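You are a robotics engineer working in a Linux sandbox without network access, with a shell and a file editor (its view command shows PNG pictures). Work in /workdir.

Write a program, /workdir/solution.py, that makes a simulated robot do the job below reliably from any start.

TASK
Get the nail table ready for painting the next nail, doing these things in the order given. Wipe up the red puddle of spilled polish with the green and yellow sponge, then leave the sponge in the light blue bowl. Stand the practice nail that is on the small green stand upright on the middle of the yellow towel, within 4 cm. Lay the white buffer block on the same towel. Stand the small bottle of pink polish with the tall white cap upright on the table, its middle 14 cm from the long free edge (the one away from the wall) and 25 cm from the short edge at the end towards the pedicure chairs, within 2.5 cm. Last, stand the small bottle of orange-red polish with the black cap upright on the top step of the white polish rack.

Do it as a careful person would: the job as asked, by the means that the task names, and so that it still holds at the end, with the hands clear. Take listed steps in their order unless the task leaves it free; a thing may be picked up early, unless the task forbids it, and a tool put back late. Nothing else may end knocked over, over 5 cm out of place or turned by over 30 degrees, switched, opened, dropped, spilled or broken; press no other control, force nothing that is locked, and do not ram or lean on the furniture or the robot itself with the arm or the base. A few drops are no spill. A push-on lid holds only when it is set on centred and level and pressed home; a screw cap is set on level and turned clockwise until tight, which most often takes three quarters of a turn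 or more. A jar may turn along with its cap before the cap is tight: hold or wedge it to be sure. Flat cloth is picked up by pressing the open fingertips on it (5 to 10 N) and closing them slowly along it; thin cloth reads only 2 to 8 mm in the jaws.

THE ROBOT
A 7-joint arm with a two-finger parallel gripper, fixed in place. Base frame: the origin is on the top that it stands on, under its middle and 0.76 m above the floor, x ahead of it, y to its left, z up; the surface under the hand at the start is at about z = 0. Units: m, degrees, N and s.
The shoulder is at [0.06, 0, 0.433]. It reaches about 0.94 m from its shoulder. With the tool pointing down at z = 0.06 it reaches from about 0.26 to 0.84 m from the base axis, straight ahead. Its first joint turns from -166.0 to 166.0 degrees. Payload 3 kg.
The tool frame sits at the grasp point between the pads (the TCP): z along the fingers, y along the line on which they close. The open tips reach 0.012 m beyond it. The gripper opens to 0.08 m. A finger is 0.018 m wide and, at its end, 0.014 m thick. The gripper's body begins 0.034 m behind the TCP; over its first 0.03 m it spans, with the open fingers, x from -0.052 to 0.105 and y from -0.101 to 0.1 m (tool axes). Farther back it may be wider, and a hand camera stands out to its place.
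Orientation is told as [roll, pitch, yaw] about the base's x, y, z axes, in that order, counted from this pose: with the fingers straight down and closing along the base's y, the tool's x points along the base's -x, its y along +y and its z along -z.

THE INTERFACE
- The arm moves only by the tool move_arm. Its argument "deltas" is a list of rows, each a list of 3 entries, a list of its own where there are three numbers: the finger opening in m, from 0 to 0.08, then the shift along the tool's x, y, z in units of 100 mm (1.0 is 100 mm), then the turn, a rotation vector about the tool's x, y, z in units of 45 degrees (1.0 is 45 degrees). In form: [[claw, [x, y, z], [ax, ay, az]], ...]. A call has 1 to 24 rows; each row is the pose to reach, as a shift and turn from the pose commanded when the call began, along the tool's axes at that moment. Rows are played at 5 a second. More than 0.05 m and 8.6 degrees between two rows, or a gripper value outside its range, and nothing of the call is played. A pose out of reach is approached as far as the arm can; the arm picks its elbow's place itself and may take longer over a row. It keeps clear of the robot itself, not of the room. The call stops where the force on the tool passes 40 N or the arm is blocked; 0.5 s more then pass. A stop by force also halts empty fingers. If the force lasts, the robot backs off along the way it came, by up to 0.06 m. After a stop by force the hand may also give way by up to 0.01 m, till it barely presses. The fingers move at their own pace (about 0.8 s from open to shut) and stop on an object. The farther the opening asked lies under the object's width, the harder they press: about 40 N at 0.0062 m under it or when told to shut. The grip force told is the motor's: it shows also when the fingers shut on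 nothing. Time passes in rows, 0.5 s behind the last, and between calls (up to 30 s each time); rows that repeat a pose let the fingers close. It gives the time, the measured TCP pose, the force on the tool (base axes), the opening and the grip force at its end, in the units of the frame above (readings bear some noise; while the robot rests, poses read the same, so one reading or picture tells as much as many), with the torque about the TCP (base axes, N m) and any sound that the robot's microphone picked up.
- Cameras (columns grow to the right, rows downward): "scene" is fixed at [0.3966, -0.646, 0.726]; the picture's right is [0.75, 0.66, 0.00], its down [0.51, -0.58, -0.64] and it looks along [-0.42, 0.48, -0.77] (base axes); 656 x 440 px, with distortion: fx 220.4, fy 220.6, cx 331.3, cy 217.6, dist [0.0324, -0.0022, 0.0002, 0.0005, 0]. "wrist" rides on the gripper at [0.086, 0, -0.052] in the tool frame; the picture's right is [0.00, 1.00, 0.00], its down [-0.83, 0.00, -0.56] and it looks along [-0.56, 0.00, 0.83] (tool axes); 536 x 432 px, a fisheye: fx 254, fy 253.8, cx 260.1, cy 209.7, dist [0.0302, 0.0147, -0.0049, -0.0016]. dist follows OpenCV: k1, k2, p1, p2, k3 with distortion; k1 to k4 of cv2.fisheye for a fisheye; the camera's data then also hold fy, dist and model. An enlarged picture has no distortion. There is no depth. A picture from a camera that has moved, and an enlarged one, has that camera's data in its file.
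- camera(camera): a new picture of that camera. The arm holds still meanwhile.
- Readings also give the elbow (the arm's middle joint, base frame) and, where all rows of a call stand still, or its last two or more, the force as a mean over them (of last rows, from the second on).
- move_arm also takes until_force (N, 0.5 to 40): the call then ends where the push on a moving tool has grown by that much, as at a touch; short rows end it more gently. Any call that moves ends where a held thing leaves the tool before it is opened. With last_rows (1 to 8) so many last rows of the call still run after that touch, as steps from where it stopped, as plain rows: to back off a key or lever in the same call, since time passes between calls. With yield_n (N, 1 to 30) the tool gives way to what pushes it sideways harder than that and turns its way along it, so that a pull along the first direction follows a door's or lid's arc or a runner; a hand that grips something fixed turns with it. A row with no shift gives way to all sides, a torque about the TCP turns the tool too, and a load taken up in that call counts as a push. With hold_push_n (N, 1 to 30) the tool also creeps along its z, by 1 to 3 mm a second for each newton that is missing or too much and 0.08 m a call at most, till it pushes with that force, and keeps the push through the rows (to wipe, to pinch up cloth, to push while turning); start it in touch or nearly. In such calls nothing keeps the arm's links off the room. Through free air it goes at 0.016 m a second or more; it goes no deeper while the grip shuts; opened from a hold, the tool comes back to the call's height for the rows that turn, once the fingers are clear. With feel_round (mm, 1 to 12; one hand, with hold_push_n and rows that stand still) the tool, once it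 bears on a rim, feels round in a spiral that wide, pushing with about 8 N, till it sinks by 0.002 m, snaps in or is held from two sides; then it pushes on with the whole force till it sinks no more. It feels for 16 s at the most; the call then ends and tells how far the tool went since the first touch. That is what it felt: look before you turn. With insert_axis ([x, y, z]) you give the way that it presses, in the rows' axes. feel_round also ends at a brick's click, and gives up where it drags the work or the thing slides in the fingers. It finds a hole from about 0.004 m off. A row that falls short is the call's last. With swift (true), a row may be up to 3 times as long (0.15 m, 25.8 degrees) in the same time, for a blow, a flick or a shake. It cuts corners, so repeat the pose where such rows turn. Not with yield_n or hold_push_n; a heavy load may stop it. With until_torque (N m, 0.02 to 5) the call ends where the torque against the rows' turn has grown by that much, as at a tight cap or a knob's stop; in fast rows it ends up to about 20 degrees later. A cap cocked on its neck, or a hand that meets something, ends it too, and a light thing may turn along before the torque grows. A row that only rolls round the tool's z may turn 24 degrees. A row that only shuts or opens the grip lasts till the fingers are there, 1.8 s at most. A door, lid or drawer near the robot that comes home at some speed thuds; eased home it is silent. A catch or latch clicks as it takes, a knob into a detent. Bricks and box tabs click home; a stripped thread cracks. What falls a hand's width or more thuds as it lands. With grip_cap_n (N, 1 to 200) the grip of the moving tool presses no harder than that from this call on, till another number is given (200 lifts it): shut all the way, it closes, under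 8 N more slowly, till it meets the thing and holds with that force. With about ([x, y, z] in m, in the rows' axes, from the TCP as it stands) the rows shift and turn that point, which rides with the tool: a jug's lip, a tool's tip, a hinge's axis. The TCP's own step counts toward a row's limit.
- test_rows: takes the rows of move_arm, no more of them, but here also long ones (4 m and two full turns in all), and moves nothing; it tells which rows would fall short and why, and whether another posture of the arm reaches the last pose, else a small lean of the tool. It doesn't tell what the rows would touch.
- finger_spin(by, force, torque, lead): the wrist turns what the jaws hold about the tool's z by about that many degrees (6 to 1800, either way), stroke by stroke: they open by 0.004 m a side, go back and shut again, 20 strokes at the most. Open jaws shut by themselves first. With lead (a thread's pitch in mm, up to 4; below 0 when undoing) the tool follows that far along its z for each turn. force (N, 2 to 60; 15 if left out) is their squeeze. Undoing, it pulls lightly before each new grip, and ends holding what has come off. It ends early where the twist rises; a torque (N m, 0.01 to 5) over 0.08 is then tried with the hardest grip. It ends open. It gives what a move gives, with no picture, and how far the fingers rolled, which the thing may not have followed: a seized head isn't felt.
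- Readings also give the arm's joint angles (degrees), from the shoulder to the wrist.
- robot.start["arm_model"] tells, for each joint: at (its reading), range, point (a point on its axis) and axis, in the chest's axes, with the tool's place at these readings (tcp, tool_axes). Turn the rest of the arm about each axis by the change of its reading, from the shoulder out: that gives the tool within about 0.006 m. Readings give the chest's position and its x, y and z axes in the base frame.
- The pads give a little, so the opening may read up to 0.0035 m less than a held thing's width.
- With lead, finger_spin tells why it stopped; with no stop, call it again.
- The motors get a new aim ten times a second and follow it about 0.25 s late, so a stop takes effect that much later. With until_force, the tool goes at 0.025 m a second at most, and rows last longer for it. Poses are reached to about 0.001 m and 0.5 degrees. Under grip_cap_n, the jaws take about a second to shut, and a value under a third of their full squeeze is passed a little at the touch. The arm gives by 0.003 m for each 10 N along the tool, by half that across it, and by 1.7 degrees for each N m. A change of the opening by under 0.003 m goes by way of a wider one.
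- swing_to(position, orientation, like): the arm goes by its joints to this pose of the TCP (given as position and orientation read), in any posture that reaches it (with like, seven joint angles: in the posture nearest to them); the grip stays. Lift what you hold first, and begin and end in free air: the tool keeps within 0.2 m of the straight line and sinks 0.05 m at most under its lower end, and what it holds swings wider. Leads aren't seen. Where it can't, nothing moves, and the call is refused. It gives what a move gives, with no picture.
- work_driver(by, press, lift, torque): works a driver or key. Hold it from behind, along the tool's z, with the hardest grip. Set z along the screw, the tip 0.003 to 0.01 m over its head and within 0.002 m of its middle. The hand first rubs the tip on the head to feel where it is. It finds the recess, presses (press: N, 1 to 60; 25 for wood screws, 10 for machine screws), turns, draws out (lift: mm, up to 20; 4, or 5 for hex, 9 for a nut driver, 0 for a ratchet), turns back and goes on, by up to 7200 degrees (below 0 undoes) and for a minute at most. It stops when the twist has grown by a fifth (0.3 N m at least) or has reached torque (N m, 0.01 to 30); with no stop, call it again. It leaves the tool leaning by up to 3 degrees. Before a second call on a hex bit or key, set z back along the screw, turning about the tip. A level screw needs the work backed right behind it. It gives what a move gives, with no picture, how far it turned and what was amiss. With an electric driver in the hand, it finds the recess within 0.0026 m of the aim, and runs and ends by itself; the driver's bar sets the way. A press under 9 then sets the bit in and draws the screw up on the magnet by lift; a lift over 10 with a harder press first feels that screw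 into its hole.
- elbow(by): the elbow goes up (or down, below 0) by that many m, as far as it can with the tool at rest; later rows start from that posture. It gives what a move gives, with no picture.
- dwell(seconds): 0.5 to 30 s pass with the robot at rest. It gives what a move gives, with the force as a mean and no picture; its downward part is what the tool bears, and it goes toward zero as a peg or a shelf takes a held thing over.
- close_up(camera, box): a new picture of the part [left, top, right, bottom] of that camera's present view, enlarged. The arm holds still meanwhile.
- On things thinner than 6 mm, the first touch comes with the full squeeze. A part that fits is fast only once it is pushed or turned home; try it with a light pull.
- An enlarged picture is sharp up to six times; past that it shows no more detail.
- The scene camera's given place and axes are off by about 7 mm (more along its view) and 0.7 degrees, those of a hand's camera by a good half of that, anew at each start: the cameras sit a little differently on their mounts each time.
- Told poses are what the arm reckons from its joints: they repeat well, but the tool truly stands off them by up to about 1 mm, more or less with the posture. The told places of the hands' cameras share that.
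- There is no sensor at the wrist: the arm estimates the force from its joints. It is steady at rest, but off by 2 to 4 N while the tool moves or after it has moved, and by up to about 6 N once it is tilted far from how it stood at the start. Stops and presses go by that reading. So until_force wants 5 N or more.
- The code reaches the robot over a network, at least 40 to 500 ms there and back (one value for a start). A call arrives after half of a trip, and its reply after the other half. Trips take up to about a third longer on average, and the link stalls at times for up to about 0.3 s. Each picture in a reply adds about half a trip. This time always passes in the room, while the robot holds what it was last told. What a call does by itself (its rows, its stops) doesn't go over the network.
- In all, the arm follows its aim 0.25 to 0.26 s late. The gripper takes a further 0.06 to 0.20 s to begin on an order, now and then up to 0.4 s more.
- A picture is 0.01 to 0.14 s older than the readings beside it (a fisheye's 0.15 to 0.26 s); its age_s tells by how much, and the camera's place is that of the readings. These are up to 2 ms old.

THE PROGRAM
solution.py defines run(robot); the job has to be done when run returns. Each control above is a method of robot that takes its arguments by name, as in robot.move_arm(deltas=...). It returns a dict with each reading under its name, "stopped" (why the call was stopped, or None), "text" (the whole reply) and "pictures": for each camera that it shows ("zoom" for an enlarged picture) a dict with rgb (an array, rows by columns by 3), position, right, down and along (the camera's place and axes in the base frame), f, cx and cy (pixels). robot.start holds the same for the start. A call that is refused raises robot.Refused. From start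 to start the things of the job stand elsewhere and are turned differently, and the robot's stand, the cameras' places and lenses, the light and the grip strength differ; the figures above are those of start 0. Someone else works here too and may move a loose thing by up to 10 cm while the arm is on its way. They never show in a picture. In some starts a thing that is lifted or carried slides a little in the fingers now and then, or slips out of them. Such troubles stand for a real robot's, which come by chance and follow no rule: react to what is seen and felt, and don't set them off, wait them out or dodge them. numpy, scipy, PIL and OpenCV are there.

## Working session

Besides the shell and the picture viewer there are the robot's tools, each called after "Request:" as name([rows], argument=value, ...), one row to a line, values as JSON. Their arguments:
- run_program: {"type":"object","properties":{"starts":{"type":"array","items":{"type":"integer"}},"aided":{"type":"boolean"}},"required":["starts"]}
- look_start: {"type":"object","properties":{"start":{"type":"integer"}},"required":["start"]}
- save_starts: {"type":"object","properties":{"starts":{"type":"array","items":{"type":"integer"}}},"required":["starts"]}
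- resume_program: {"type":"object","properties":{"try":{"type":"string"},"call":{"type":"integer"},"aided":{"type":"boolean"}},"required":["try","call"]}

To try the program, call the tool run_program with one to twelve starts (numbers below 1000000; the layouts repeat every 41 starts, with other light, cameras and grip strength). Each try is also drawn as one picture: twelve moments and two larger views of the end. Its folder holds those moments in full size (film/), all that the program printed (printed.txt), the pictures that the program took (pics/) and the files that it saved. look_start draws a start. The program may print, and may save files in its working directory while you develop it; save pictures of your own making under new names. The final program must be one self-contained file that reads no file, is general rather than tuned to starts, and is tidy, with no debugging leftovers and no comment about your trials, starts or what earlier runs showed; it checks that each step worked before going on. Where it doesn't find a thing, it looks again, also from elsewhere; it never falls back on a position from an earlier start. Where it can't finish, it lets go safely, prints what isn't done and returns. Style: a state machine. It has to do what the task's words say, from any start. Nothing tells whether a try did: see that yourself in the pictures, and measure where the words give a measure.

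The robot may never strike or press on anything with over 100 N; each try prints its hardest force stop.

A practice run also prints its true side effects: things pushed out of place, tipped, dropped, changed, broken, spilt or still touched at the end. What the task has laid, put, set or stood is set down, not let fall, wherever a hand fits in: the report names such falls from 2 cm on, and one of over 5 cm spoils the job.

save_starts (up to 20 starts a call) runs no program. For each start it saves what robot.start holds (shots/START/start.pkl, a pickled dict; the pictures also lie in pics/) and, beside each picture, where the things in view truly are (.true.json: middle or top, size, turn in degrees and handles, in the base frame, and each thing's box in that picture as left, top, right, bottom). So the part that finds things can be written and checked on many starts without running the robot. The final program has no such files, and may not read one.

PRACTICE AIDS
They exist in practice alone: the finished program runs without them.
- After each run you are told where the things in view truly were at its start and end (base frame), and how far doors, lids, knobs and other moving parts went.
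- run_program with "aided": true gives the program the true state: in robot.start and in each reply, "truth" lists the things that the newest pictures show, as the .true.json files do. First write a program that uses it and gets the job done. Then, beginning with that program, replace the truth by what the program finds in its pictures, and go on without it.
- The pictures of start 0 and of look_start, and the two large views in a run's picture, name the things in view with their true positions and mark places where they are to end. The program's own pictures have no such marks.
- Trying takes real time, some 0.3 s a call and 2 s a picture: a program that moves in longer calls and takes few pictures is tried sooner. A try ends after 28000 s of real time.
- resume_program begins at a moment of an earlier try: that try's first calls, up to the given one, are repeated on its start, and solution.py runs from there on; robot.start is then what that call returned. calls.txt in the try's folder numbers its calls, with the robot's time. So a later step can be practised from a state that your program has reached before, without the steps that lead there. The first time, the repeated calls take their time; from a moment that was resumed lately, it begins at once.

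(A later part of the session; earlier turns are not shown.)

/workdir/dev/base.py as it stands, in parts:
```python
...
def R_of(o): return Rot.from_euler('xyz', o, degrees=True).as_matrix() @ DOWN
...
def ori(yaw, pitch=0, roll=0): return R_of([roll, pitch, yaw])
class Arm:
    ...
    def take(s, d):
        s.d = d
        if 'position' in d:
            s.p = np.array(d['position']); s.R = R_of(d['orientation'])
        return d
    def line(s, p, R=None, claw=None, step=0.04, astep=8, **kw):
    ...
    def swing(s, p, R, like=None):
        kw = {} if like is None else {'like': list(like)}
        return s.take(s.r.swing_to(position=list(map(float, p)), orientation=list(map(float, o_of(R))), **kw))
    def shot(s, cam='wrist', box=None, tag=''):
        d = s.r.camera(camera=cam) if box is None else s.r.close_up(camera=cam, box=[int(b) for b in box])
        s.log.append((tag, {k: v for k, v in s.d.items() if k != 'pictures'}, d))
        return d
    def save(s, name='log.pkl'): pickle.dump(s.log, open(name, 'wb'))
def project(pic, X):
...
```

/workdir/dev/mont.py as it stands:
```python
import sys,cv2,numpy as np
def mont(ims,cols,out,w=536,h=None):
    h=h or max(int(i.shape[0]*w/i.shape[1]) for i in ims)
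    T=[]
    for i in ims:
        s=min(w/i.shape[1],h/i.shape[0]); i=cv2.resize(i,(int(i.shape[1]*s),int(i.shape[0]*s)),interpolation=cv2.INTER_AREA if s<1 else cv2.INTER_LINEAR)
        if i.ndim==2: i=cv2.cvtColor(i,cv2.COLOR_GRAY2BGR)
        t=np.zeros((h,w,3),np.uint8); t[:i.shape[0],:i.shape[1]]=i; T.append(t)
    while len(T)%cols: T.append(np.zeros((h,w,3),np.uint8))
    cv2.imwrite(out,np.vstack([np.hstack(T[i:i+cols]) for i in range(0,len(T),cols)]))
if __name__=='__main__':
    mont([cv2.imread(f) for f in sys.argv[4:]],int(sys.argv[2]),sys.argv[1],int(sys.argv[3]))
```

View /workdir/dev/m.png

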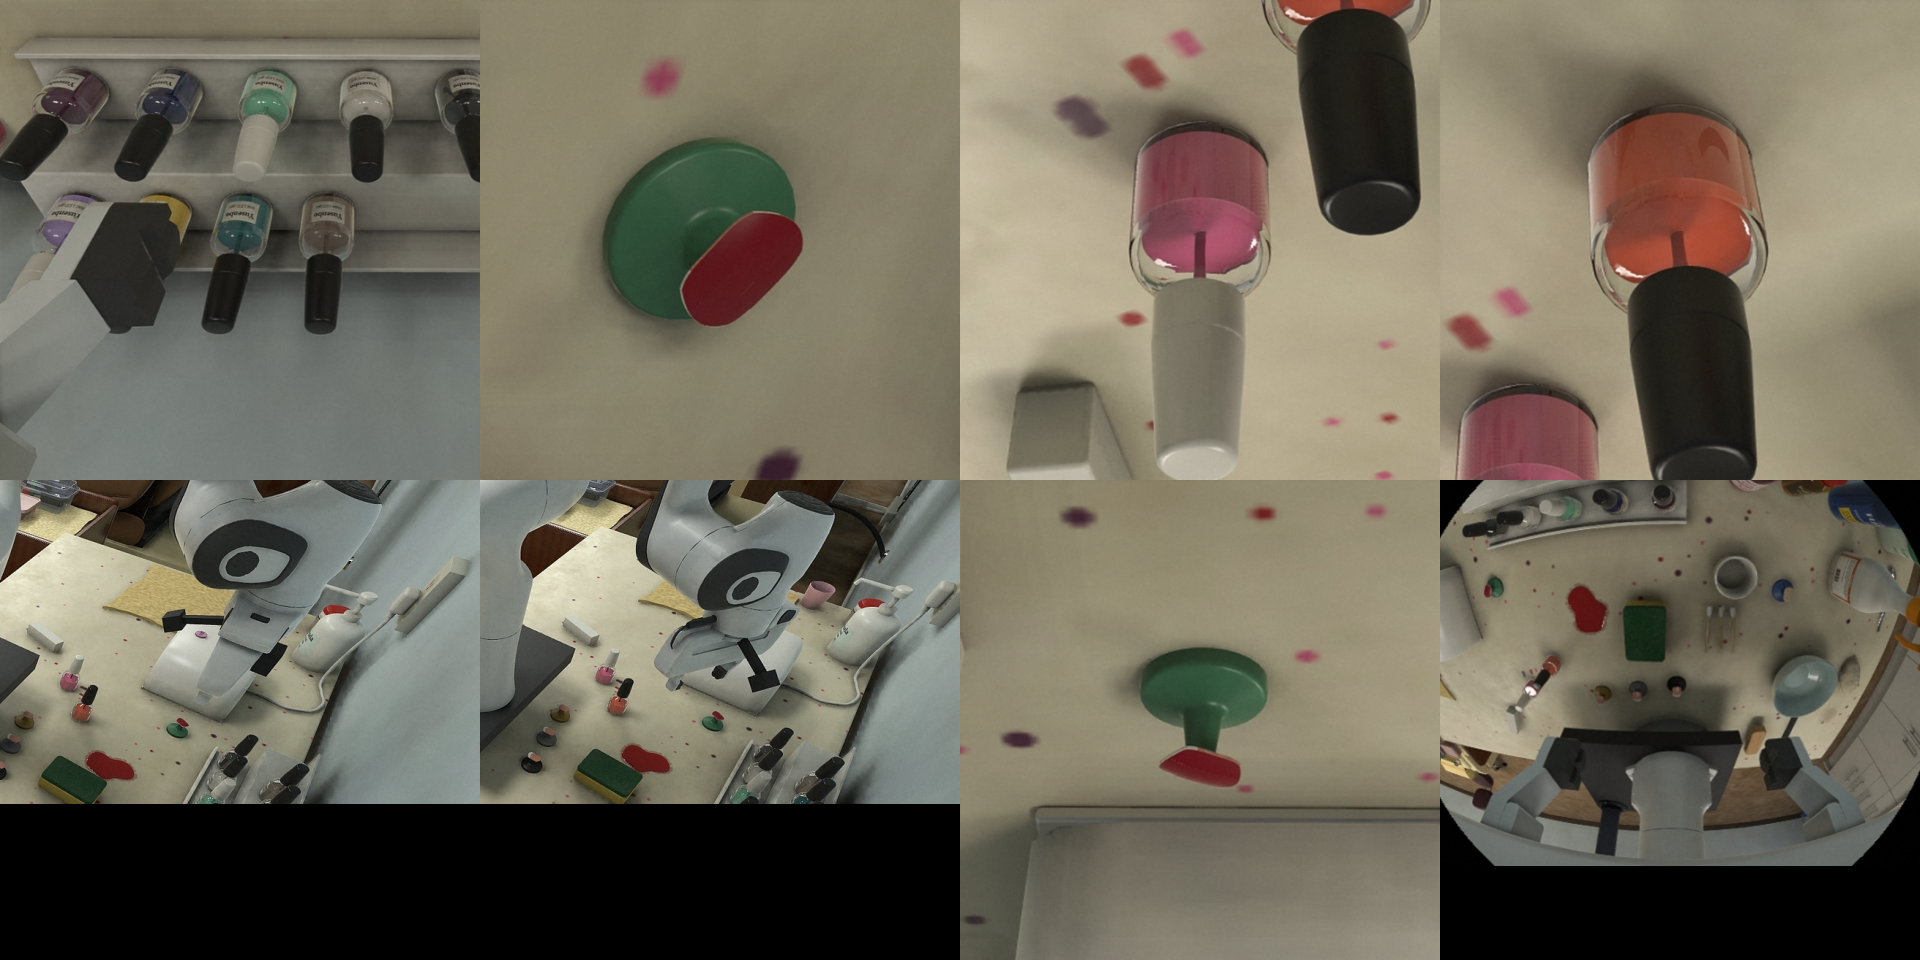

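View /workdir/dev/m1.png

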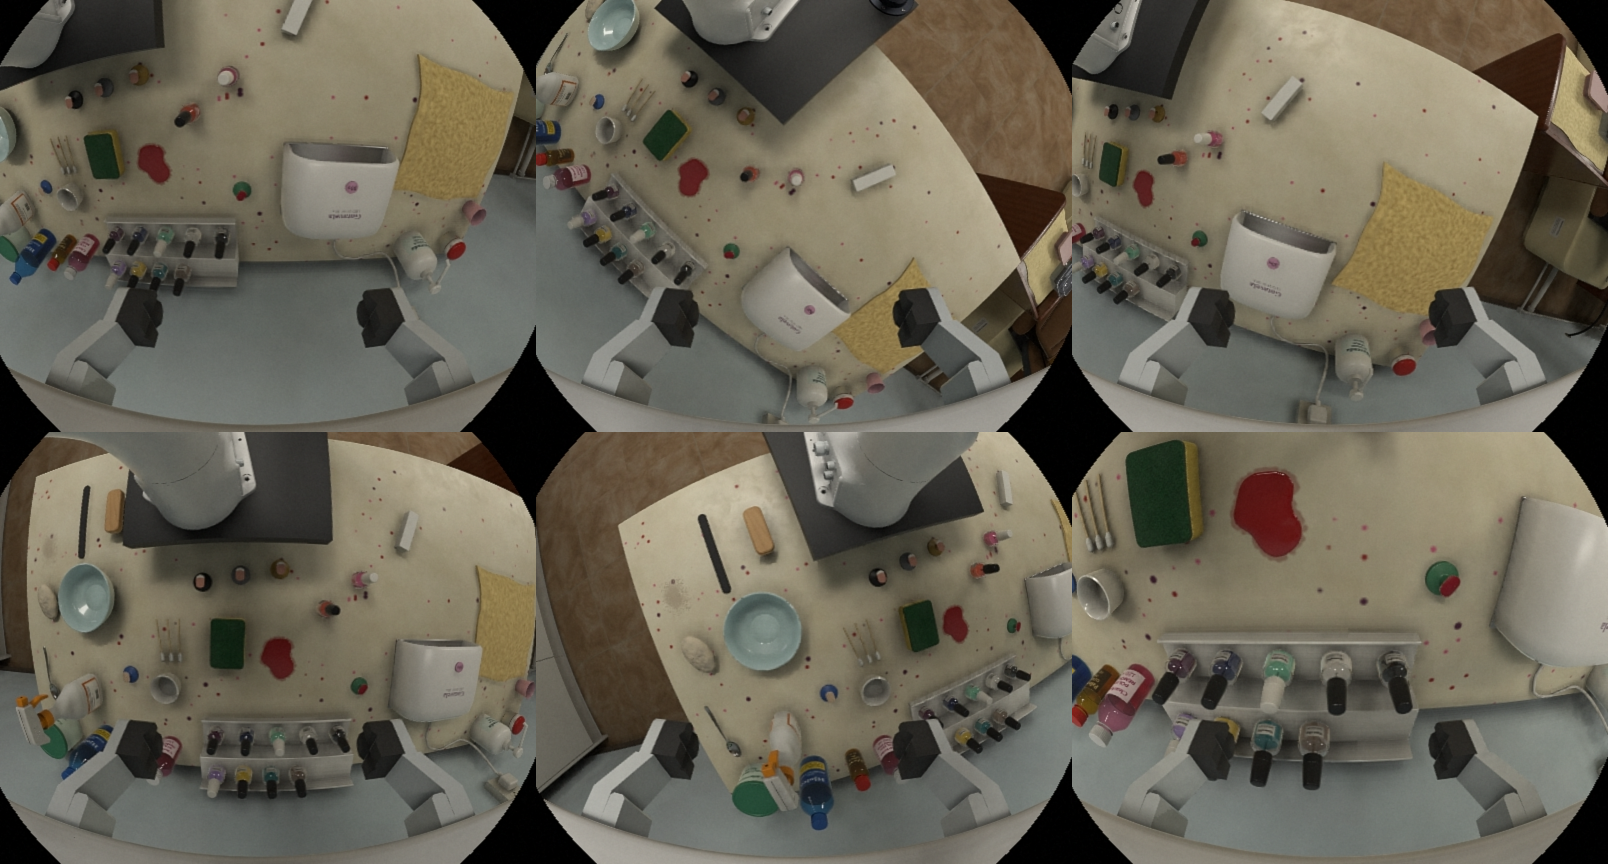

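```bash
cd /workdir; cat > dev/v0.py <<'E'
import sys; sys.path.insert(0,'dev')
from base import *
from scipy.optimize import least_squares
from scipy.spatial import cKDTree
def fix(pic, e):
    A=np.array([pic['right'],pic['down'],pic['along']]).T
    B=A@Rot.from_rotvec(e[3:]).as_matrix()
    return dict(pic,position=pic['position']+A@e[:3],right=B[:,0],down=B[:,1],along=B[:,2])
def rays(pic,uv):
    u=(np.atleast_2d(uv)-[pic['cx'],pic['cy']])/[pic['f'],pic.get('fy',pic['f'])]
    r=np.hypot(*u.T)+1e-12
    if pic.get('model')=='fisheye':
        k=pic['dist']; t=r.copy()
        for _ in range(8): t=r/(1+k[0]*t**2+k[1]*t**4+k[2]*t**6+k[3]*t**8)
        c=np.c_[u*(np.sin(t)/r)[:,None],np.cos(t)]
    else:
        k=pic.get('dist'); v=u
        if k is not None:
            for _ in range(8):
                r2=(v**2).sum(1,keepdims=True); v=u/(1+k[0]*r2+k[1]*r2**2)
        c=np.c_[v,np.ones(len(u))]
    return c@np.array([pic['right'],pic['down'],pic['along']])
def onplane(pic,uv,z=0):
    d=rays(pic,uv); return pic['position']+d*((z-pic['position'][2])/d[:,2])[:,None]
def ortho(pic,x0,x1,y0,y1,res,z=0):
    X,Y=np.meshgrid(np.arange(x0,x1,res),np.arange(y0,y1,res),indexing='ij')
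    u=project(pic,np.c_[X.ravel(),Y.ravel(),np.full(X.size,z)]).astype(np.float32).reshape(*X.shape,2)
    return cv2.remap(pic['rgb'],u[...,0],u[...,1],cv2.INTER_CUBIC)
def spots(pic):
    g=np.log(cv2.GaussianBlur(pic['rgb'][...,1].astype(np.float32),(0,0),0.8)+5)
    bg=np.log(cv2.medianBlur(pic['rgb'][...,1],13).astype(np.float32)+5)
    d=bg-g
    n,lab,st,c=cv2.connectedComponentsWithStats((d>0.09).astype(np.uint8))
    out=[]
    for i in range(1,n):
        x,y,w,h,a=st[i]
        if a<3 or max(w,h)>14 or x<5 or y<5 or x+w>530 or y+h>365: continue
        win=d[y-4:y+h+4,x-4:x+w+4]; ring=np.r_[win[0],win[-1],win[:,0],win[:,-1]]
        if np.abs(ring).max()>0.07: continue
        m=np.clip(win-0.3*win.max(),0,None); yy,xx=np.mgrid[y-4:y+h+4,x-4:x+w+4]
        out.append([(m*xx).sum()/m.sum(),(m*yy).sum()/m.sum()])
    return np.array(out).reshape(-1,2)
def calib(pics):
    S=[spots(p) for p in pics]; e=np.zeros(6)
    for tol in (0.015,0.008,0.004,0.003):
        P=[onplane(fix(p,e),s)[:,:2] for p,s in zip(pics,S)]
        M=[]
        for i in range(len(pics)):
            for j in range(i):
                d,k=cKDTree(P[j]).query(P[i]); ok=d<tol
                M.append((i,j,np.flatnonzero(ok),k[ok]))
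        def res(e):
            P=[onplane(fix(p,e),s)[:,:2] for p,s in zip(pics,S)]
            return np.concatenate([(P[i][a]-P[j][b]).ravel() for i,j,a,b in M]+[e*[.1,.1,.1,.05,.05,.05]])
        r=least_squares(res,e,loss='cauchy',f_scale=tol/4); e=r.x
        print(tol,len(r.fun)//2,np.median(abs(r.fun))*1000,(e[:3]*1000).round(1),np.degrees(e[3:]).round(2))
    return e
if __name__=='__main__':
    L=pickle.load(open('runs/005_start0/log.pkl','rb'))
    pics=[d['pictures']['wrist'] for t,s,d in L if 'wrist' in d['pictures']]
    print([len(spots(p)) for p in pics])
    e=calib(pics); calib(pics[:5]); calib([pics[i] for i in (1,2,3,4)])
    np.save('dev/e0.npy',e)
    ims=[ortho(fix(pics[i],e),-0.2,0.75,-0.55,1.0,0.0016)[...,::-1].copy() for i in (1,3,4,8)]
    for im in ims:
        cv2.rectangle(im,(int((-.475+.55)/.0016),int((-.105+.2)/.0016)),(int((.925+.55)/.0016),int((.615+.2)/.0016)),(0,255,0),1)
    from mont import mont
    mont(ims,2,'dev/m.png',969)
E
python3 dev/v0.py
```

```text
[39, 57, 42, 50, 46, 31, 24, 23, 42]
0.015 581 0.6620959504410745 [0.4 0.2 8.8] [-0.04  0.24 -0.01]
0.008 595 0.6621317584907249 [0.4 0.2 8.8] [-0.04  0.24  0.  ]
0.004 584 0.616179595088806 [0.5 0.1 8.7] [-0.07  0.23  0.01]
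0.003 570 0.5988536587807763 [0.5 0.  8.6] [-0.08  0.23  0.02]
0.015 229 0.410151166962823 [-0.2  2.1  8.4] [0.06 0.16 0.13]
0.008 230 0.4072676371061207 [-0.1  2.   8.4] [0.06 0.16 0.13]
0.004 228 0.3862754815867897 [-0.2  2.1  8.5] [0.06 0.17 0.13]
0.003 228 0.375531731105605 [-0.2  2.1  8.5] [0.07 0.17 0.13]
0.015 150 0.39011580293089876 [-0.1  2.6  7.9] [0.04 0.16 0.11]
0.008 151 0.3887020907745731 [-0.1  2.6  7.9] [0.04 0.16 0.11]
0.004 151 0.3896737339755263 [0.  2.6 7.9] [0.04 0.16 0.11]
0.003 151 0.37957067677266143 [0.1 2.6 7.9] [0.04 0.16 0.11]
```

View /workdir/dev/m.png

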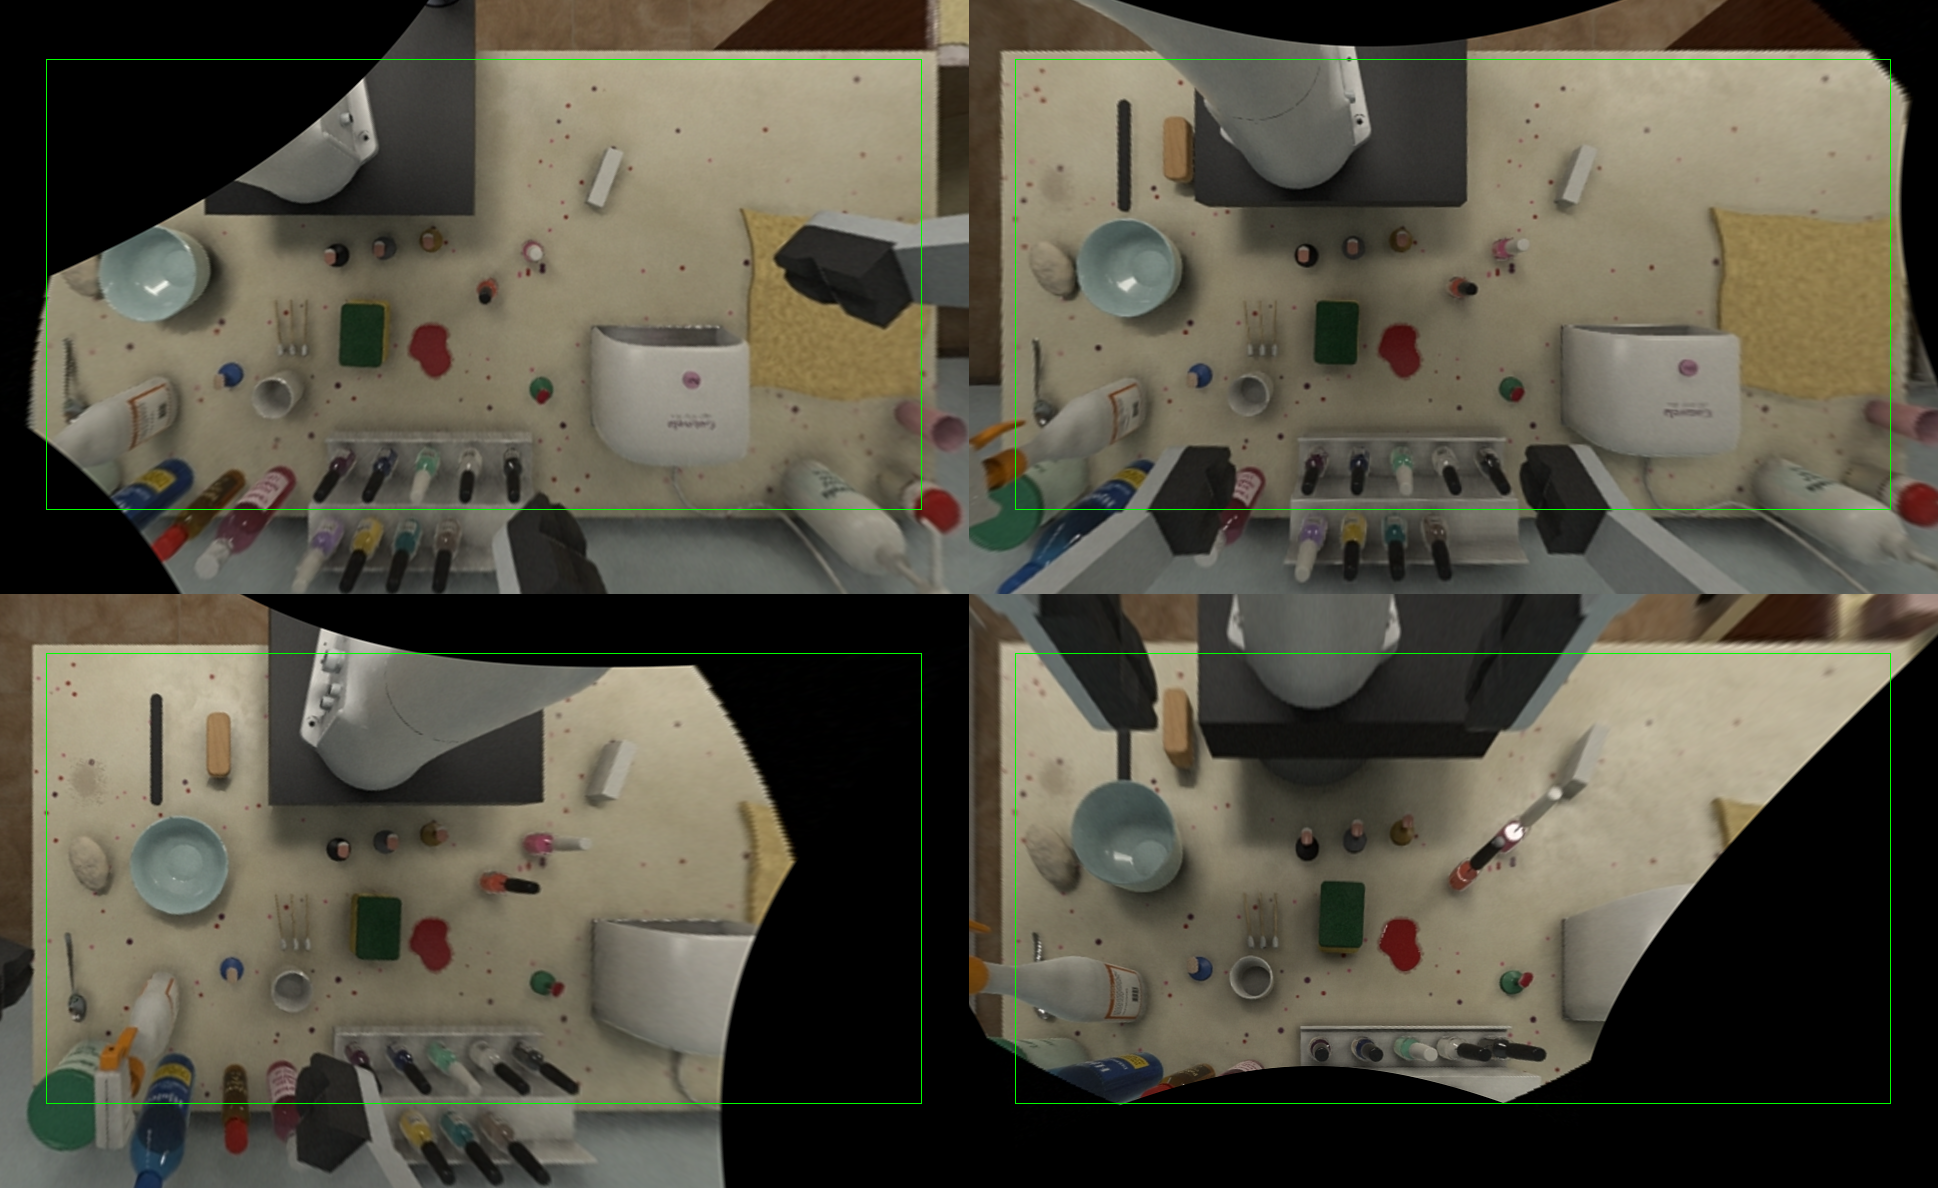

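```bash
cd /workdir; cat >> dev/base.py <<'E'
class Kin:
    def __init__(s, start):
        m = start['arm_model']; c = np.array(start['chest position'])
        s.at = np.radians(m['at']); s.lo, s.hi = np.radians(m['range']).T
        s.pt = np.array(m['point']) + c; s.ax = np.array(m['axis']); s.ax /= np.linalg.norm(s.ax, axis=1)[:, None]
        s.tcp = np.array(m['tcp']) + c; s.R0 = np.array(m['tool_axes']).T
    def fk(s, q):
        q = np.atleast_2d(q); n = len(q); R = np.tile(np.eye(3), (n, 1, 1)); t = np.zeros((n, 3)); P = []; A = []
        for i in range(7):
            P.append(R @ s.pt[i] + t); A.append(R @ s.ax[i])
            Ri = Rot.from_rotvec(np.outer(q[:, i] - s.at[i], s.ax[i])).as_matrix()
            t = t + np.einsum('nij,nj->ni', R, s.pt[i] - Ri @ s.pt[i]); R = R @ Ri
        return R @ s.tcp + t, R @ s.R0, np.stack(P, 1), np.stack(A, 1)
    def ik(s, p, R, q=None, iters=60):
        p = np.atleast_2d(p); R = np.reshape(R, (-1, 3, 3)); n = len(p)
        if q is None:
            az = np.arctan2(p[:, 1], p[:, 0] - 0.06)
            yaw = np.arctan2(-R[:, 0, 1], R[:, 1, 1])
            j7 = (az - yaw + np.radians(225)) % (2 * np.pi) - np.radians(225)
            q = np.tile(np.radians([0, 10, 0, 130, 0, 40, 0]), (n, 1)); q[:, 0] = az; q[:, 6] = j7
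        q = np.clip(np.array(q, float).reshape(n, 7), s.lo, s.hi)
        for it in range(iters):
            tp, tR, P, A = s.fk(q)
            e = np.c_[p - tp, 0.3 * Rot.from_matrix(R @ tR.transpose(0, 2, 1)).as_rotvec()]
            J = np.concatenate([np.cross(A, tp[:, None] - P), 0.3 * A], 2)
            W = np.ones((n, 7)); W[:, 2] = 0.05
            dq = W * np.einsum('nji,ni->nj', J, np.linalg.solve(np.einsum('nji,nj,njk->nik', J, W, J) + 1e-4 * np.eye(6), e[..., None])[..., 0])
            q = np.clip(q + dq * np.minimum(1, 0.3 / (abs(dq).max(1, keepdims=True) + 1e-9)), s.lo + 0.02, s.hi - 0.02)
        return q, np.linalg.norm(e, axis=1)
E
cat dev/base.py > solution.py; cat >> solution.py <<'E'

def run(robot):
    a = Arm(robot); K = Kin(robot.start)
    def go(p, R):
        q, e = K.ik(p, R); d = a.swing(p, R, np.degrees(q[0])); print('swing', np.degrees(q[0]).round(), e.round(4), d['joint angles'], d['stopped'])
    def ln(p, R):
        q, e = K.ik(p, R); d = a.line(p, R); print('line', p, np.degrees(q[0]).round(), e.round(4), d['joint angles'], d['position'], d['orientation'], d['stopped'])
    sc = robot.start['pictures']['scene']
    go([0.35, 0.0, 0.4], ori(0))
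    c = np.array([0.27, -0.42, 0.33])
    v = c + [0, 0, 0.06] - sc['position']; v /= np.linalg.norm(v)
    for tag, yaw in (('side', 0), ('front', 90), ('back', -90)):
        az = np.degrees(np.arctan2(v[1], v[0])); el = np.degrees(np.arcsin(-v[2]))
        R = Rot.from_euler('z', az, degrees=True).as_matrix() @ Rot.from_euler('y', el, degrees=True).as_matrix() @ ori(yaw - 90 - 0)
        try:
            go(c, R)
            u = project(sc, a.p - 0.08 * a.R[:, 2])[0]
            a.shot('scene', box=[u[0]-95, u[1]-95, u[0]+95, u[1]+95], tag=tag)
        except robot.Refused as ex: print(ex)
    go([0.35, 0.0, 0.3], ori(0))
    ln([0.3, 0.0, 0.2], ori(0, 20))
    ln([0.2, 0.0, 0.13], ori(0, 40)); a.shot(tag='near'); a.shot('scene', box=[330, 80, 530, 240], tag='near')
    ln([0.3, 0.0, 0.2], ori(0, 20))
    ln([0.36, 0.0, 0.2], ori(90, 0))
    ln([0.36, 0.0, 0.2], ori(175, 0))
    ln([0.3, 0.0, 0.2], ori(180, -20))
    ln([0.3, 0.3, 0.3], ori(180, 0)); a.shot(tag='plate')
    ln([0.0, 0.4, 0.3], ori(270, 0)); a.shot(tag='plate')
    ln([0.0, 0.4, 0.3], ori(180, 0)); a.shot(tag='plate')
    ln([0.2, 0.5, 0.3], ori(90, 0))
    ln([0.287, 0.8, 0.2], ori(75, -25)); a.shot(tag='towel')
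    ln([0.35, 0.4, 0.3], ori(0, 0))
    ln([0.55, 0.3, 0.22], ori(0, -20)); a.shot(tag='rack'); a.shot('scene', box=[430, 80, 630, 280], tag='rack')
    ln([0.45, 0.42, 0.25], ori(-80, 0)); a.shot(tag='rackside');
    pic = a.log[-1][2]['pictures']['wrist']; u = project(pic, [0.56, 0.27, 0.06])[0]; a.shot(box=[u[0]-80, u[1]-80, u[0]+80, u[1]+80], tag='rackside')
    a.save()
E
```

```text
(no output)
```

Request:
run_program(starts=[0])

```text
start 0: the program ran to its end; ended at 56 s after 32 calls; force stops 0; side effects: sponge was laid on the spill, not wiped over it; picture: runs/006_start0/film.png
truly, at the start (base frame, m): sponge middle [0.327, 0.041, 0.016]; soak bowl middle [0.23, -0.255, 0.028], turned 100.0 degrees; practice nail on the green stand middle [0.422, 0.316, 0.013], turned 147.0 degrees; yellow hand towel middle [0.287, 0.782, 0.003], its own corners [[0.133, 0.632, 0.003], [0.415, 0.627, 0.003], [0.431, 0.914, 0.003], [0.148, 0.92, 0.003]], 100% lying open; white buffer block middle [0.087, 0.411, 0.013], turned -21.0 degrees; pink polish middle [0.2, 0.3, 0.025], turned -90.0 degrees; nail table top [0.255, 0.225, 0.0], turned 0.0 degrees; coral polish middle [0.26, 0.23, 0.025], turned -70.0 degrees; top step of the polish rack top [0.585, 0.14, 0.061], turned 0.0 degrees; nail lamp key middle [0.36, 0.5, 0.099], slid to -0.0 (shut 0.0, open 0.002); pink polish brush cap middle [0.2, 0.3, 0.042], turned -90.0 degrees; coral polish brush cap middle [0.26, 0.23, 0.042], turned -70.0 degrees; nail lamp middle [0.4, 0.5, 0.049], turned 0.0 degrees; practice nail on the gold stand middle [0.185, 0.14, 0.013], turned 0.0 degrees; black polish brush cap middle [0.523, 0.27, 0.054], turned -88.0 degrees
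truly, at the end (base frame, m): sponge middle [0.327, 0.041, 0.016]; soak bowl middle [0.23, -0.255, 0.028], turned 100.0 degrees; practice nail on the green stand middle [0.422, 0.316, 0.013], turned 147.0 degrees; yellow hand towel middle [0.287, 0.782, 0.003], its own corners [[0.133, 0.632, 0.003], [0.415, 0.627, 0.003], [0.431, 0.914, 0.003], [0.148, 0.92, 0.003]], 100% lying open; white buffer block middle [0.087, 0.411, 0.013], turned -21.0 degrees; pink polish middle [0.2, 0.3, 0.025], turned -90.0 degrees; nail table top [0.255, 0.225, 0.0], turned 0.0 degrees; coral polish middle [0.26, 0.23, 0.025], turned -70.0 degrees; top step of the polish rack top [0.585, 0.14, 0.061], turned 0.0 degrees; nail lamp key middle [0.36, 0.5, 0.099], slid to -0.0 (shut 0.0, open 0.002); nail lamp middle [0.4, 0.5, 0.049], turned 0.0 degrees; black polish brush cap middle [0.523, 0.27, 0.054], turned -88.0 degrees; black polish middle [0.523, 0.27, 0.037], turned -88.0 degrees; white polish brush cap middle [0.523, 0.205, 0.054], turned -84.0 degrees; nail lamp plug middle [0.624, 0.67, 0.2], turned -90.0 degrees; taupe polish brush cap middle [0.587, 0.18, 0.104], turned -95.0 degrees
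truly, parts that move: nail lamp key slides from 0 (shut) to 2 (open) mm: -0 at the start, -0 to -0 on the way, -0 at the end; sanitiser spray trigger turns from 0 (shut) to 20 (open) degrees: -0 at the start, -0 to -0 on the way, -0 at the end; massage lotion pump slides from 0 (shut) to 13 (open) mm: -0 at the start, -0 to -0 on the way, -0 at the end; dial turns from 0 (shut) to 355 (open) degrees: 0 at the start, 0 to 0 on the way, 0 at the end
2. -178.] [0.0574] [8.0, -62.2, -87.5, 155.5, -134.5, 37.7, -98.8] None
swing [-64.   1.  -2. 167.  -7. -32.   2.] [0.0573] [8.0, -63.1, -87.7, 155.7, -134.9, 38.4, 80.9] None
swing [  0. -35.   0. 173.   0.  42.   0.] [0.0081] [-0.3, -35.5, 0.5, 173.8, 0.3, 41.5, -0.1] None
line [0.3, 0.0, 0.2] [  0. -11.   0. 171.   0.  40.  -0.] [0.] [-0.3, -10.8, 0.4, 171.1, 0.2, 39.9, -0.1] [0.2998, 0.0001, 0.2004] [0.0, 20.2, 0.0] None
line [0.2, 0.0, 0.13] [  0.   9.   0. 172.   0.  38.  -0.] [0.] [-0.3, 9.6, 0.3, 171.9, -0.1, 38.6, 0.1] [0.2007, -0.0, 0.1298] [0.0, 40.1, 0.0] None
line [0.3, 0.0, 0.2] [  0. -11.   0. 171.   0.  40.  -0.] [0.] [-0.4, -11.1, 0.3, 171.2, 0.3, 39.8, -0.4] [0.3003, -0.0002, 0.2012] [0.2, 20.0, 0.2] None
line [0.36, 0.0, 0.2] [  0.  -8.   0. 173.   0.  15. -90.] [0.0116] [17.4, -8.8, -21.7, 173.8, -12.8, 14.7, -81.9] [0.3593, -0.0005, 0.1993] [-0.1, 0.0, 90.2] None
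line [0.36, 0.0, 0.2] [   0.   -8.    0.  173.    0.   15. -175.] [0.0118] [30.0, -9.8, -36.9, 173.1, -22.2, 15.9, -159.9] [0.3601, 0.0005, 0.2002] [0.1, 0.0, 174.9] None
line [0.3, 0.0, 0.2] [   0.  -11.    0.  171.    0.   40. -180.] [0.] [34.2, -13.7, -39.2, 171.0, -14.4, 40.6, -169.7] [0.3001, 0.0005, 0.2009] [-0.1, -19.8, 179.7] None
line [0.3, 0.3, 0.3] [  51.  -15.    0.  158.    0.   38. -129.] [0.] [58.1, -15.2, -7.0, 157.3, -3.0, 38.3, -126.3] [0.2992, 0.3007, 0.2989] [0.4, -0.3, -180.0] None
line [0.0, 0.4, 0.3] [  99.  -12.    0.  154.    0.   38. -171.] [0.] [92.2, -12.2, 6.7, 154.3, 1.7, 37.8, -172.7] [-0.0004, 0.399, 0.3] [0.3, 0.1, -89.8] None
line [0.0, 0.4, 0.3] [ 99. -12.   0. 154.   0.  38. -81.] [0.] [80.5, -12.8, 18.7, 154.3, 7.0, 37.6, -86.2] [0.0005, 0.3995, 0.3] [-0.4, -0.2, 179.5] None
line [0.2, 0.5, 0.3] [ 74.   6.   0. 132.  -0.  42. -16.] [0.] [62.3, 6.2, 12.1, 132.2, -1.9, 41.8, -14.7] [0.1998, 0.5008, 0.2993] [0.1, 0.1, 90.4] None
line [0.287, 0.8, 0.2] [74. 59.  0. 70.  1. 26. -1.] [0.] [71.7, 59.2, 3.4, 69.1, -4.6, 27.2, 1.1] [0.2872, 0.8006, 0.1997] [-0.2, -24.6, 75.3] None
line [0.35, 0.4, 0.3] [ 54.   2.   0. 137.  -0.  40.  54.] [0.] [72.9, 1.9, -18.7, 138.5, 1.4, 39.2, 53.4] [0.3477, 0.3984, 0.2983] [0.7, -0.1, -0.3] None
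line [0.55, 0.3, 0.22] [ 32.  20.  -2. 131. -39.  14.  67.] [0.] [61.0, 23.1, -27.9, 132.8, -6.2, 10.8, 42.3] [0.5504, 0.3012, 0.22] [-0.4, -19.6, 0.1] None
line [0.45, 0.42, 0.25] [ 55.  19.  -8. 122.   4.  39. 118.] [0.0341] [81.5, 23.0, -34.7, 122.1, 19.4, 40.2, 113.9] [0.4498, 0.4193, 0.2492] [0.4, -0.3, -79.9] None
```

```bash
cd /workdir; head -5 runs/006_start0/printed.txt; cat > dev/hand.py <<'E'
import sys; sys.path.insert(0,'dev')
from v0 import *
from mont import mont
L=pickle.load(open('runs/006_start0/log.pkl','rb'))
ims=[]
for t,s,d in L[:3]:
    if t not in('side','front','back'): continue
    pic=d['pictures']['zoom']; p=np.array(s['position']); R=R_of(s['orientation'])
    v=R.T@(p-pic['position']); print(t,v)
    k=0 if abs(v[1])>abs(v[0]) else 1
    U,Z=np.meshgrid(np.arange(-0.14,0.14,0.0005),np.arange(-0.26,0.04,0.0005))
    X=p+U.reshape(-1,1)*R[:,k]+Z.reshape(-1,1)*R[:,2]
    u=project(pic,X).astype(np.float32).reshape(*U.shape,2)
    im=cv2.remap(pic['rgb'][...,::-1].copy(),u[...,0],u[...,1],cv2.INTER_CUBIC)
    for g in range(-14,15,2):
        x=int((g/100+0.14)/0.0005); cv2.line(im,(x,0),(x,600),(0,255,0) if g==0 else (0,120,0),1); cv2.putText(im,str(g),(x,595),0,0.4,(0,255,255))
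    for g in range(-26,4,2):
        y=int((g/100+0.26)/0.0005); cv2.line(im,(0,y),(560,y),(0,255,0) if g==0 else (0,120,0),1); cv2.putText(im,str(g),(0,y),0,0.4,(0,255,255))
    ims.append(im)
ims+=[list(d['pictures'].values())[0]['rgb'][...,::-1] for t,s,d in L if t in ('near','rack','rackside')][1:]
mont(ims,4,'dev/m.png',500,536)
E
python3 dev/hand.py
```

```text
swing [  0. -48.   0. 164.   0.  63.   0.] [0.] [0.0, -47.6, -0.2, 164.5, 0.0, 63.1, -0.3] None
swing [-64.   1.  -2. 167.  -7. -32. -88.] [0.0572] [8.0, -71.9, -88.8, 156.9, -134.0, 44.8, -16.2] None
swing [ -64.    1.   -2.  167.   -7.  -32. -178.] [0.0574] [8.0, -62.2, -87.5, 155.5, -134.5, 37.7, -98.8] None
swing [-64.   1.  -2. 167.  -7. -32.   2.] [0.0573] [8.0, -63.1, -87.7, 155.7, -134.9, 38.4, 80.9] None
swing [  0. -35.   0. 173.   0.  42.   0.] [0.0081] [-0.3, -35.5, 0.5, 173.8, 0.3, 41.5, -0.1] None
side [0.00076629 0.47130865 0.03726655]
front [-0.47208326 -0.00116138  0.03708196]
back [ 0.47230514 -0.00052936  0.03472868]
```

View /workdir/dev/m.png

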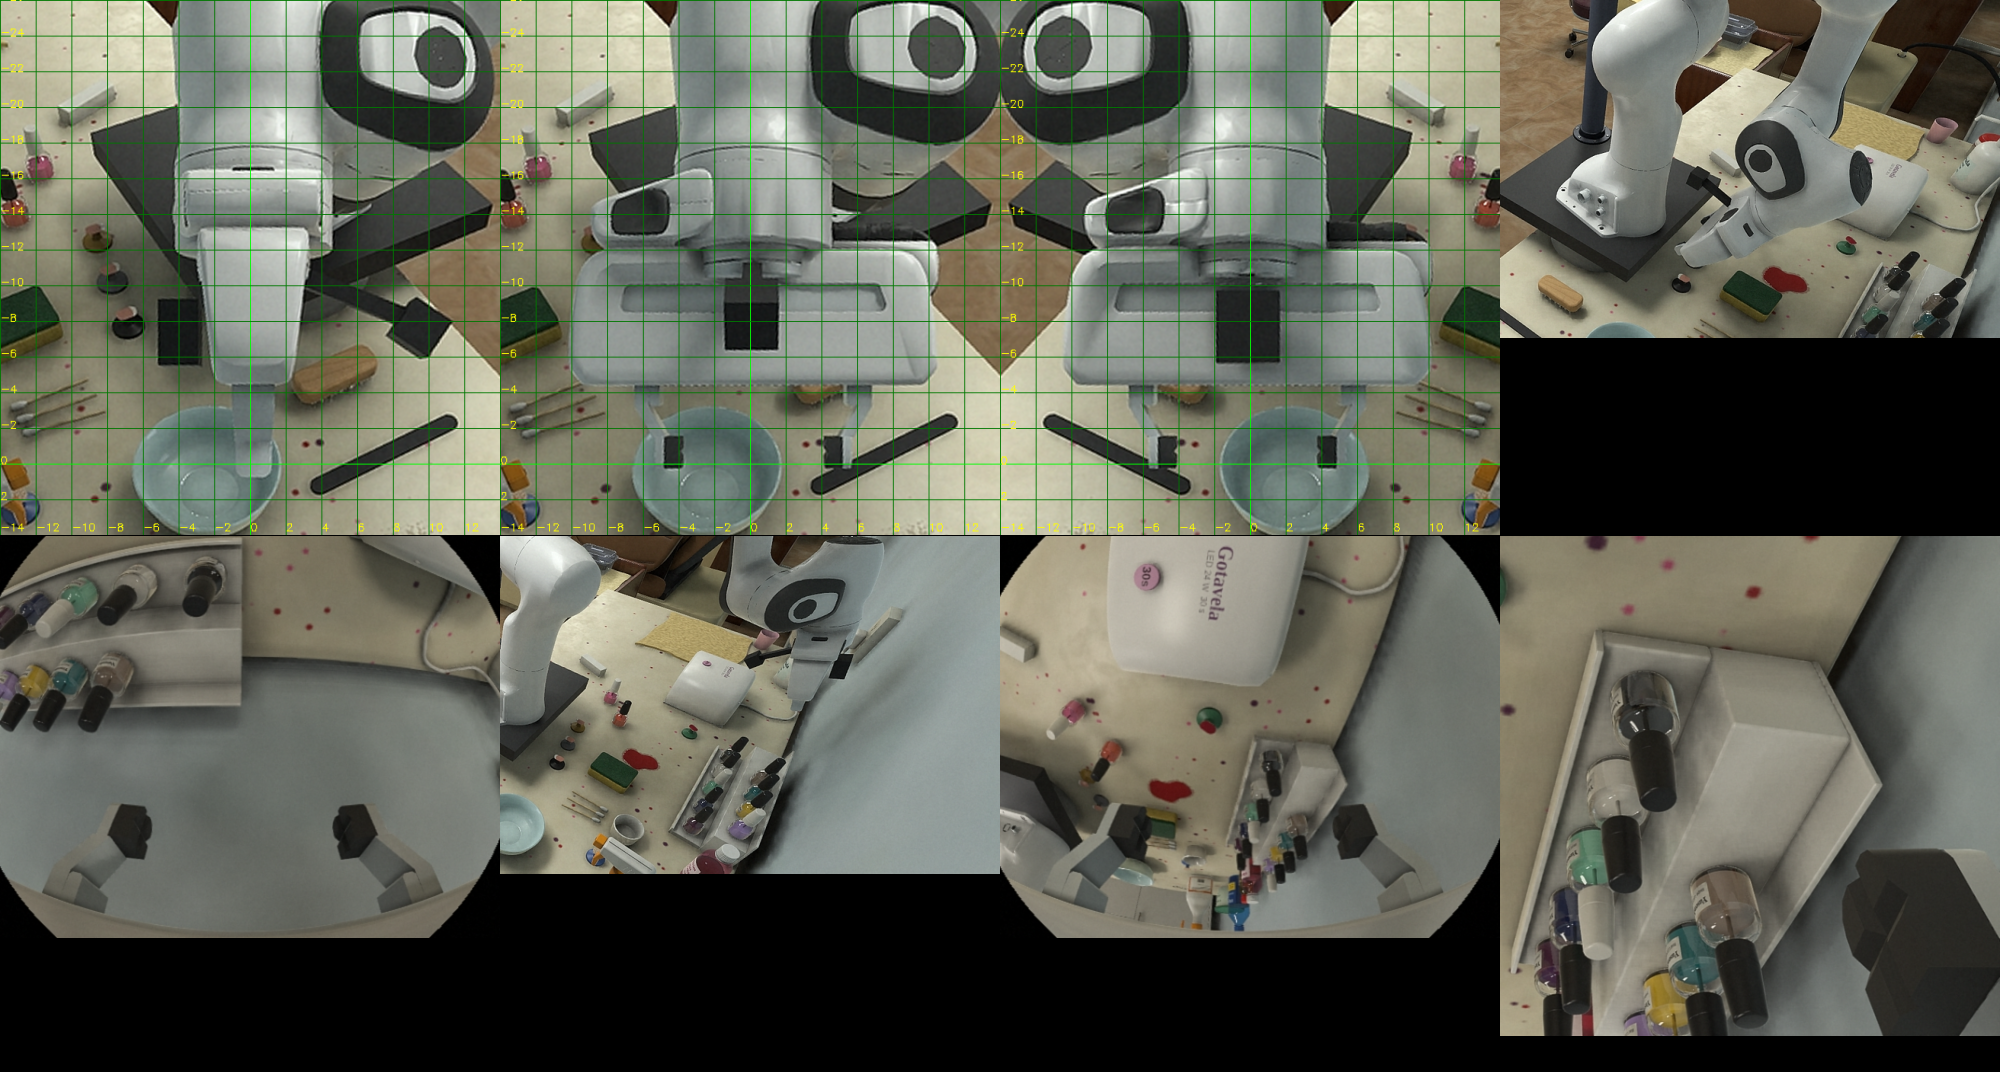

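```bash
cd /workdir; cat > dev/geo.py <<'E'
import sys; sys.path.insert(0,'dev')
from v0 import *
from mont import mont
import itertools
e=np.load('dev/e0.npy')
L=pickle.load(open('runs/006_start0/log.pkl','rb')); L5=pickle.load(open('runs/005_start0/log.pkl','rb'))
def box(im,pic,lo,hi,col,s=1):
    for ax in range(3):
        o=[i for i in range(3) if i!=ax]
        for a,b in itertools.product((0,1),(0,1)):
            X=np.zeros((20,3)); X[:,ax]=np.linspace(lo[ax],hi[ax],20); X[:,o[0]]=(lo,hi)[a][o[0]]; X[:,o[1]]=(lo,hi)[b][o[1]]
            cv2.polylines(im,[((project(pic,X)+.5)*s-.5).round().astype(np.int32)],False,col,1)
ims=[]
P=[L[-1][2]['pictures']['zoom'],[d for t,s,d in L5 if t.startswith('top')][0]['pictures']['zoom'],[d for t,s,d in L if t=='rack'][0]['pictures']['wrist']]+[d['pictures']['wrist'] for t,s,d in L if t=='plate']
for p in P:
    p=fix(p,e); s=1.3; im=cv2.resize(p['rgb'][...,::-1],None,fx=s,fy=s)
    box(im,p,(0.555,-0.02,0),(0.617,0.30,0.061),(0,255,0),s)
    box(im,p,(0.617,-0.02,0),(0.621,0.30,0.10),(255,0,0),s)
    box(im,p,(0.49,-0.02,0),(0.494,0.30,0.025),(0,0,255),s)
    box(im,p,(-0.2,-0.125,0.075),(0.14,0.215,0.1),(0,255,255),s)
    ims.append(im)
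mont(ims,3,'dev/m.png',660,660)
E
python3 dev/geo.py
cat dev/base.py > solution.py; cat >> solution.py <<'E'

def run(robot):
    a = Arm(robot); K = Kin(robot.start); f = open('log.txt', 'w')
    def P(tag):
        d = a.d; print(tag, d['time_s'], d['position'], d['orientation'], 'F', d['ft_force'], 'gap', d['finger_gap'], d['gripper_force'], d['stopped'], file=f, flush=True)
    def tr(d, n):
        for t in d['truth']:
            if t['name'] == n: print('   ', {k: v for k, v in t.items() if k != 'box'}, file=f)
    def side(tag, n=None):
        u = project(robot.start['pictures']['scene'], a.p)[0]; d = a.shot('scene', box=[u[0]-40, u[1]-40, u[0]+40, u[1]+40], tag=tag)
        if n: tr(d, n)
    def grip(w, **kw):
        a.claw = w; a.take(robot.move_arm(deltas=[[w, [0, 0, 0], [0, 0, 0]]] * 5, **kw)); P('grip')
    R = ori(-2)
    a.line([0.327, 0.041, 0.2], R); a.line([0.327, 0.041, 0.023], R); P('down'); a.shot(tag='sp0')
    grip(0.0, grip_cap_n=8); side('sp1', 'sponge')
    a.line([0.327, 0.041, 0.06], R); P('lift'); side('sp2', 'sponge'); a.shot(tag='sp2')
    a.line([0.36, 0.14, 0.06], R); P('over')
    for z in (0.026, 0.024, 0.022, 0.020, 0.018):
        a.line([0.36, 0.14, z], R); a.take(robot.dwell(seconds=0.5)); P('press')
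    side('sp3', 'sponge')
    a.line([0.39, 0.14, 0.018], R, step=0.01); P('wipe'); a.line([0.33, 0.14, 0.018], R, step=0.01); P('wipe'); side('sp4', 'sponge')
    a.line([0.33, 0.14, 0.08], R); a.line([0.33, 0.0, 0.12], R); P('up'); tr(a.shot(tag='after1'), 'sponge')
    a.line([0.23, -0.255, 0.12], ori(-40)); a.shot(tag='bowl')
    a.line([0.23, -0.255, 0.035], ori(-40), until_force=6); P('bowl'); side('bowl', 'sponge')
    grip(0.08); a.line([0.23, -0.255, 0.2], ori(-40)); tr(a.shot(tag='bowl2'), 'sponge')
    # nail
    R = ori(45, 0)
    a.line([0.38, 0.05, 0.25], ori(0)); a.line([0.422, 0.316, 0.2], R, claw=0.06); a.shot(tag='n0')
    a.save()
E
```

```text
(no output)
```

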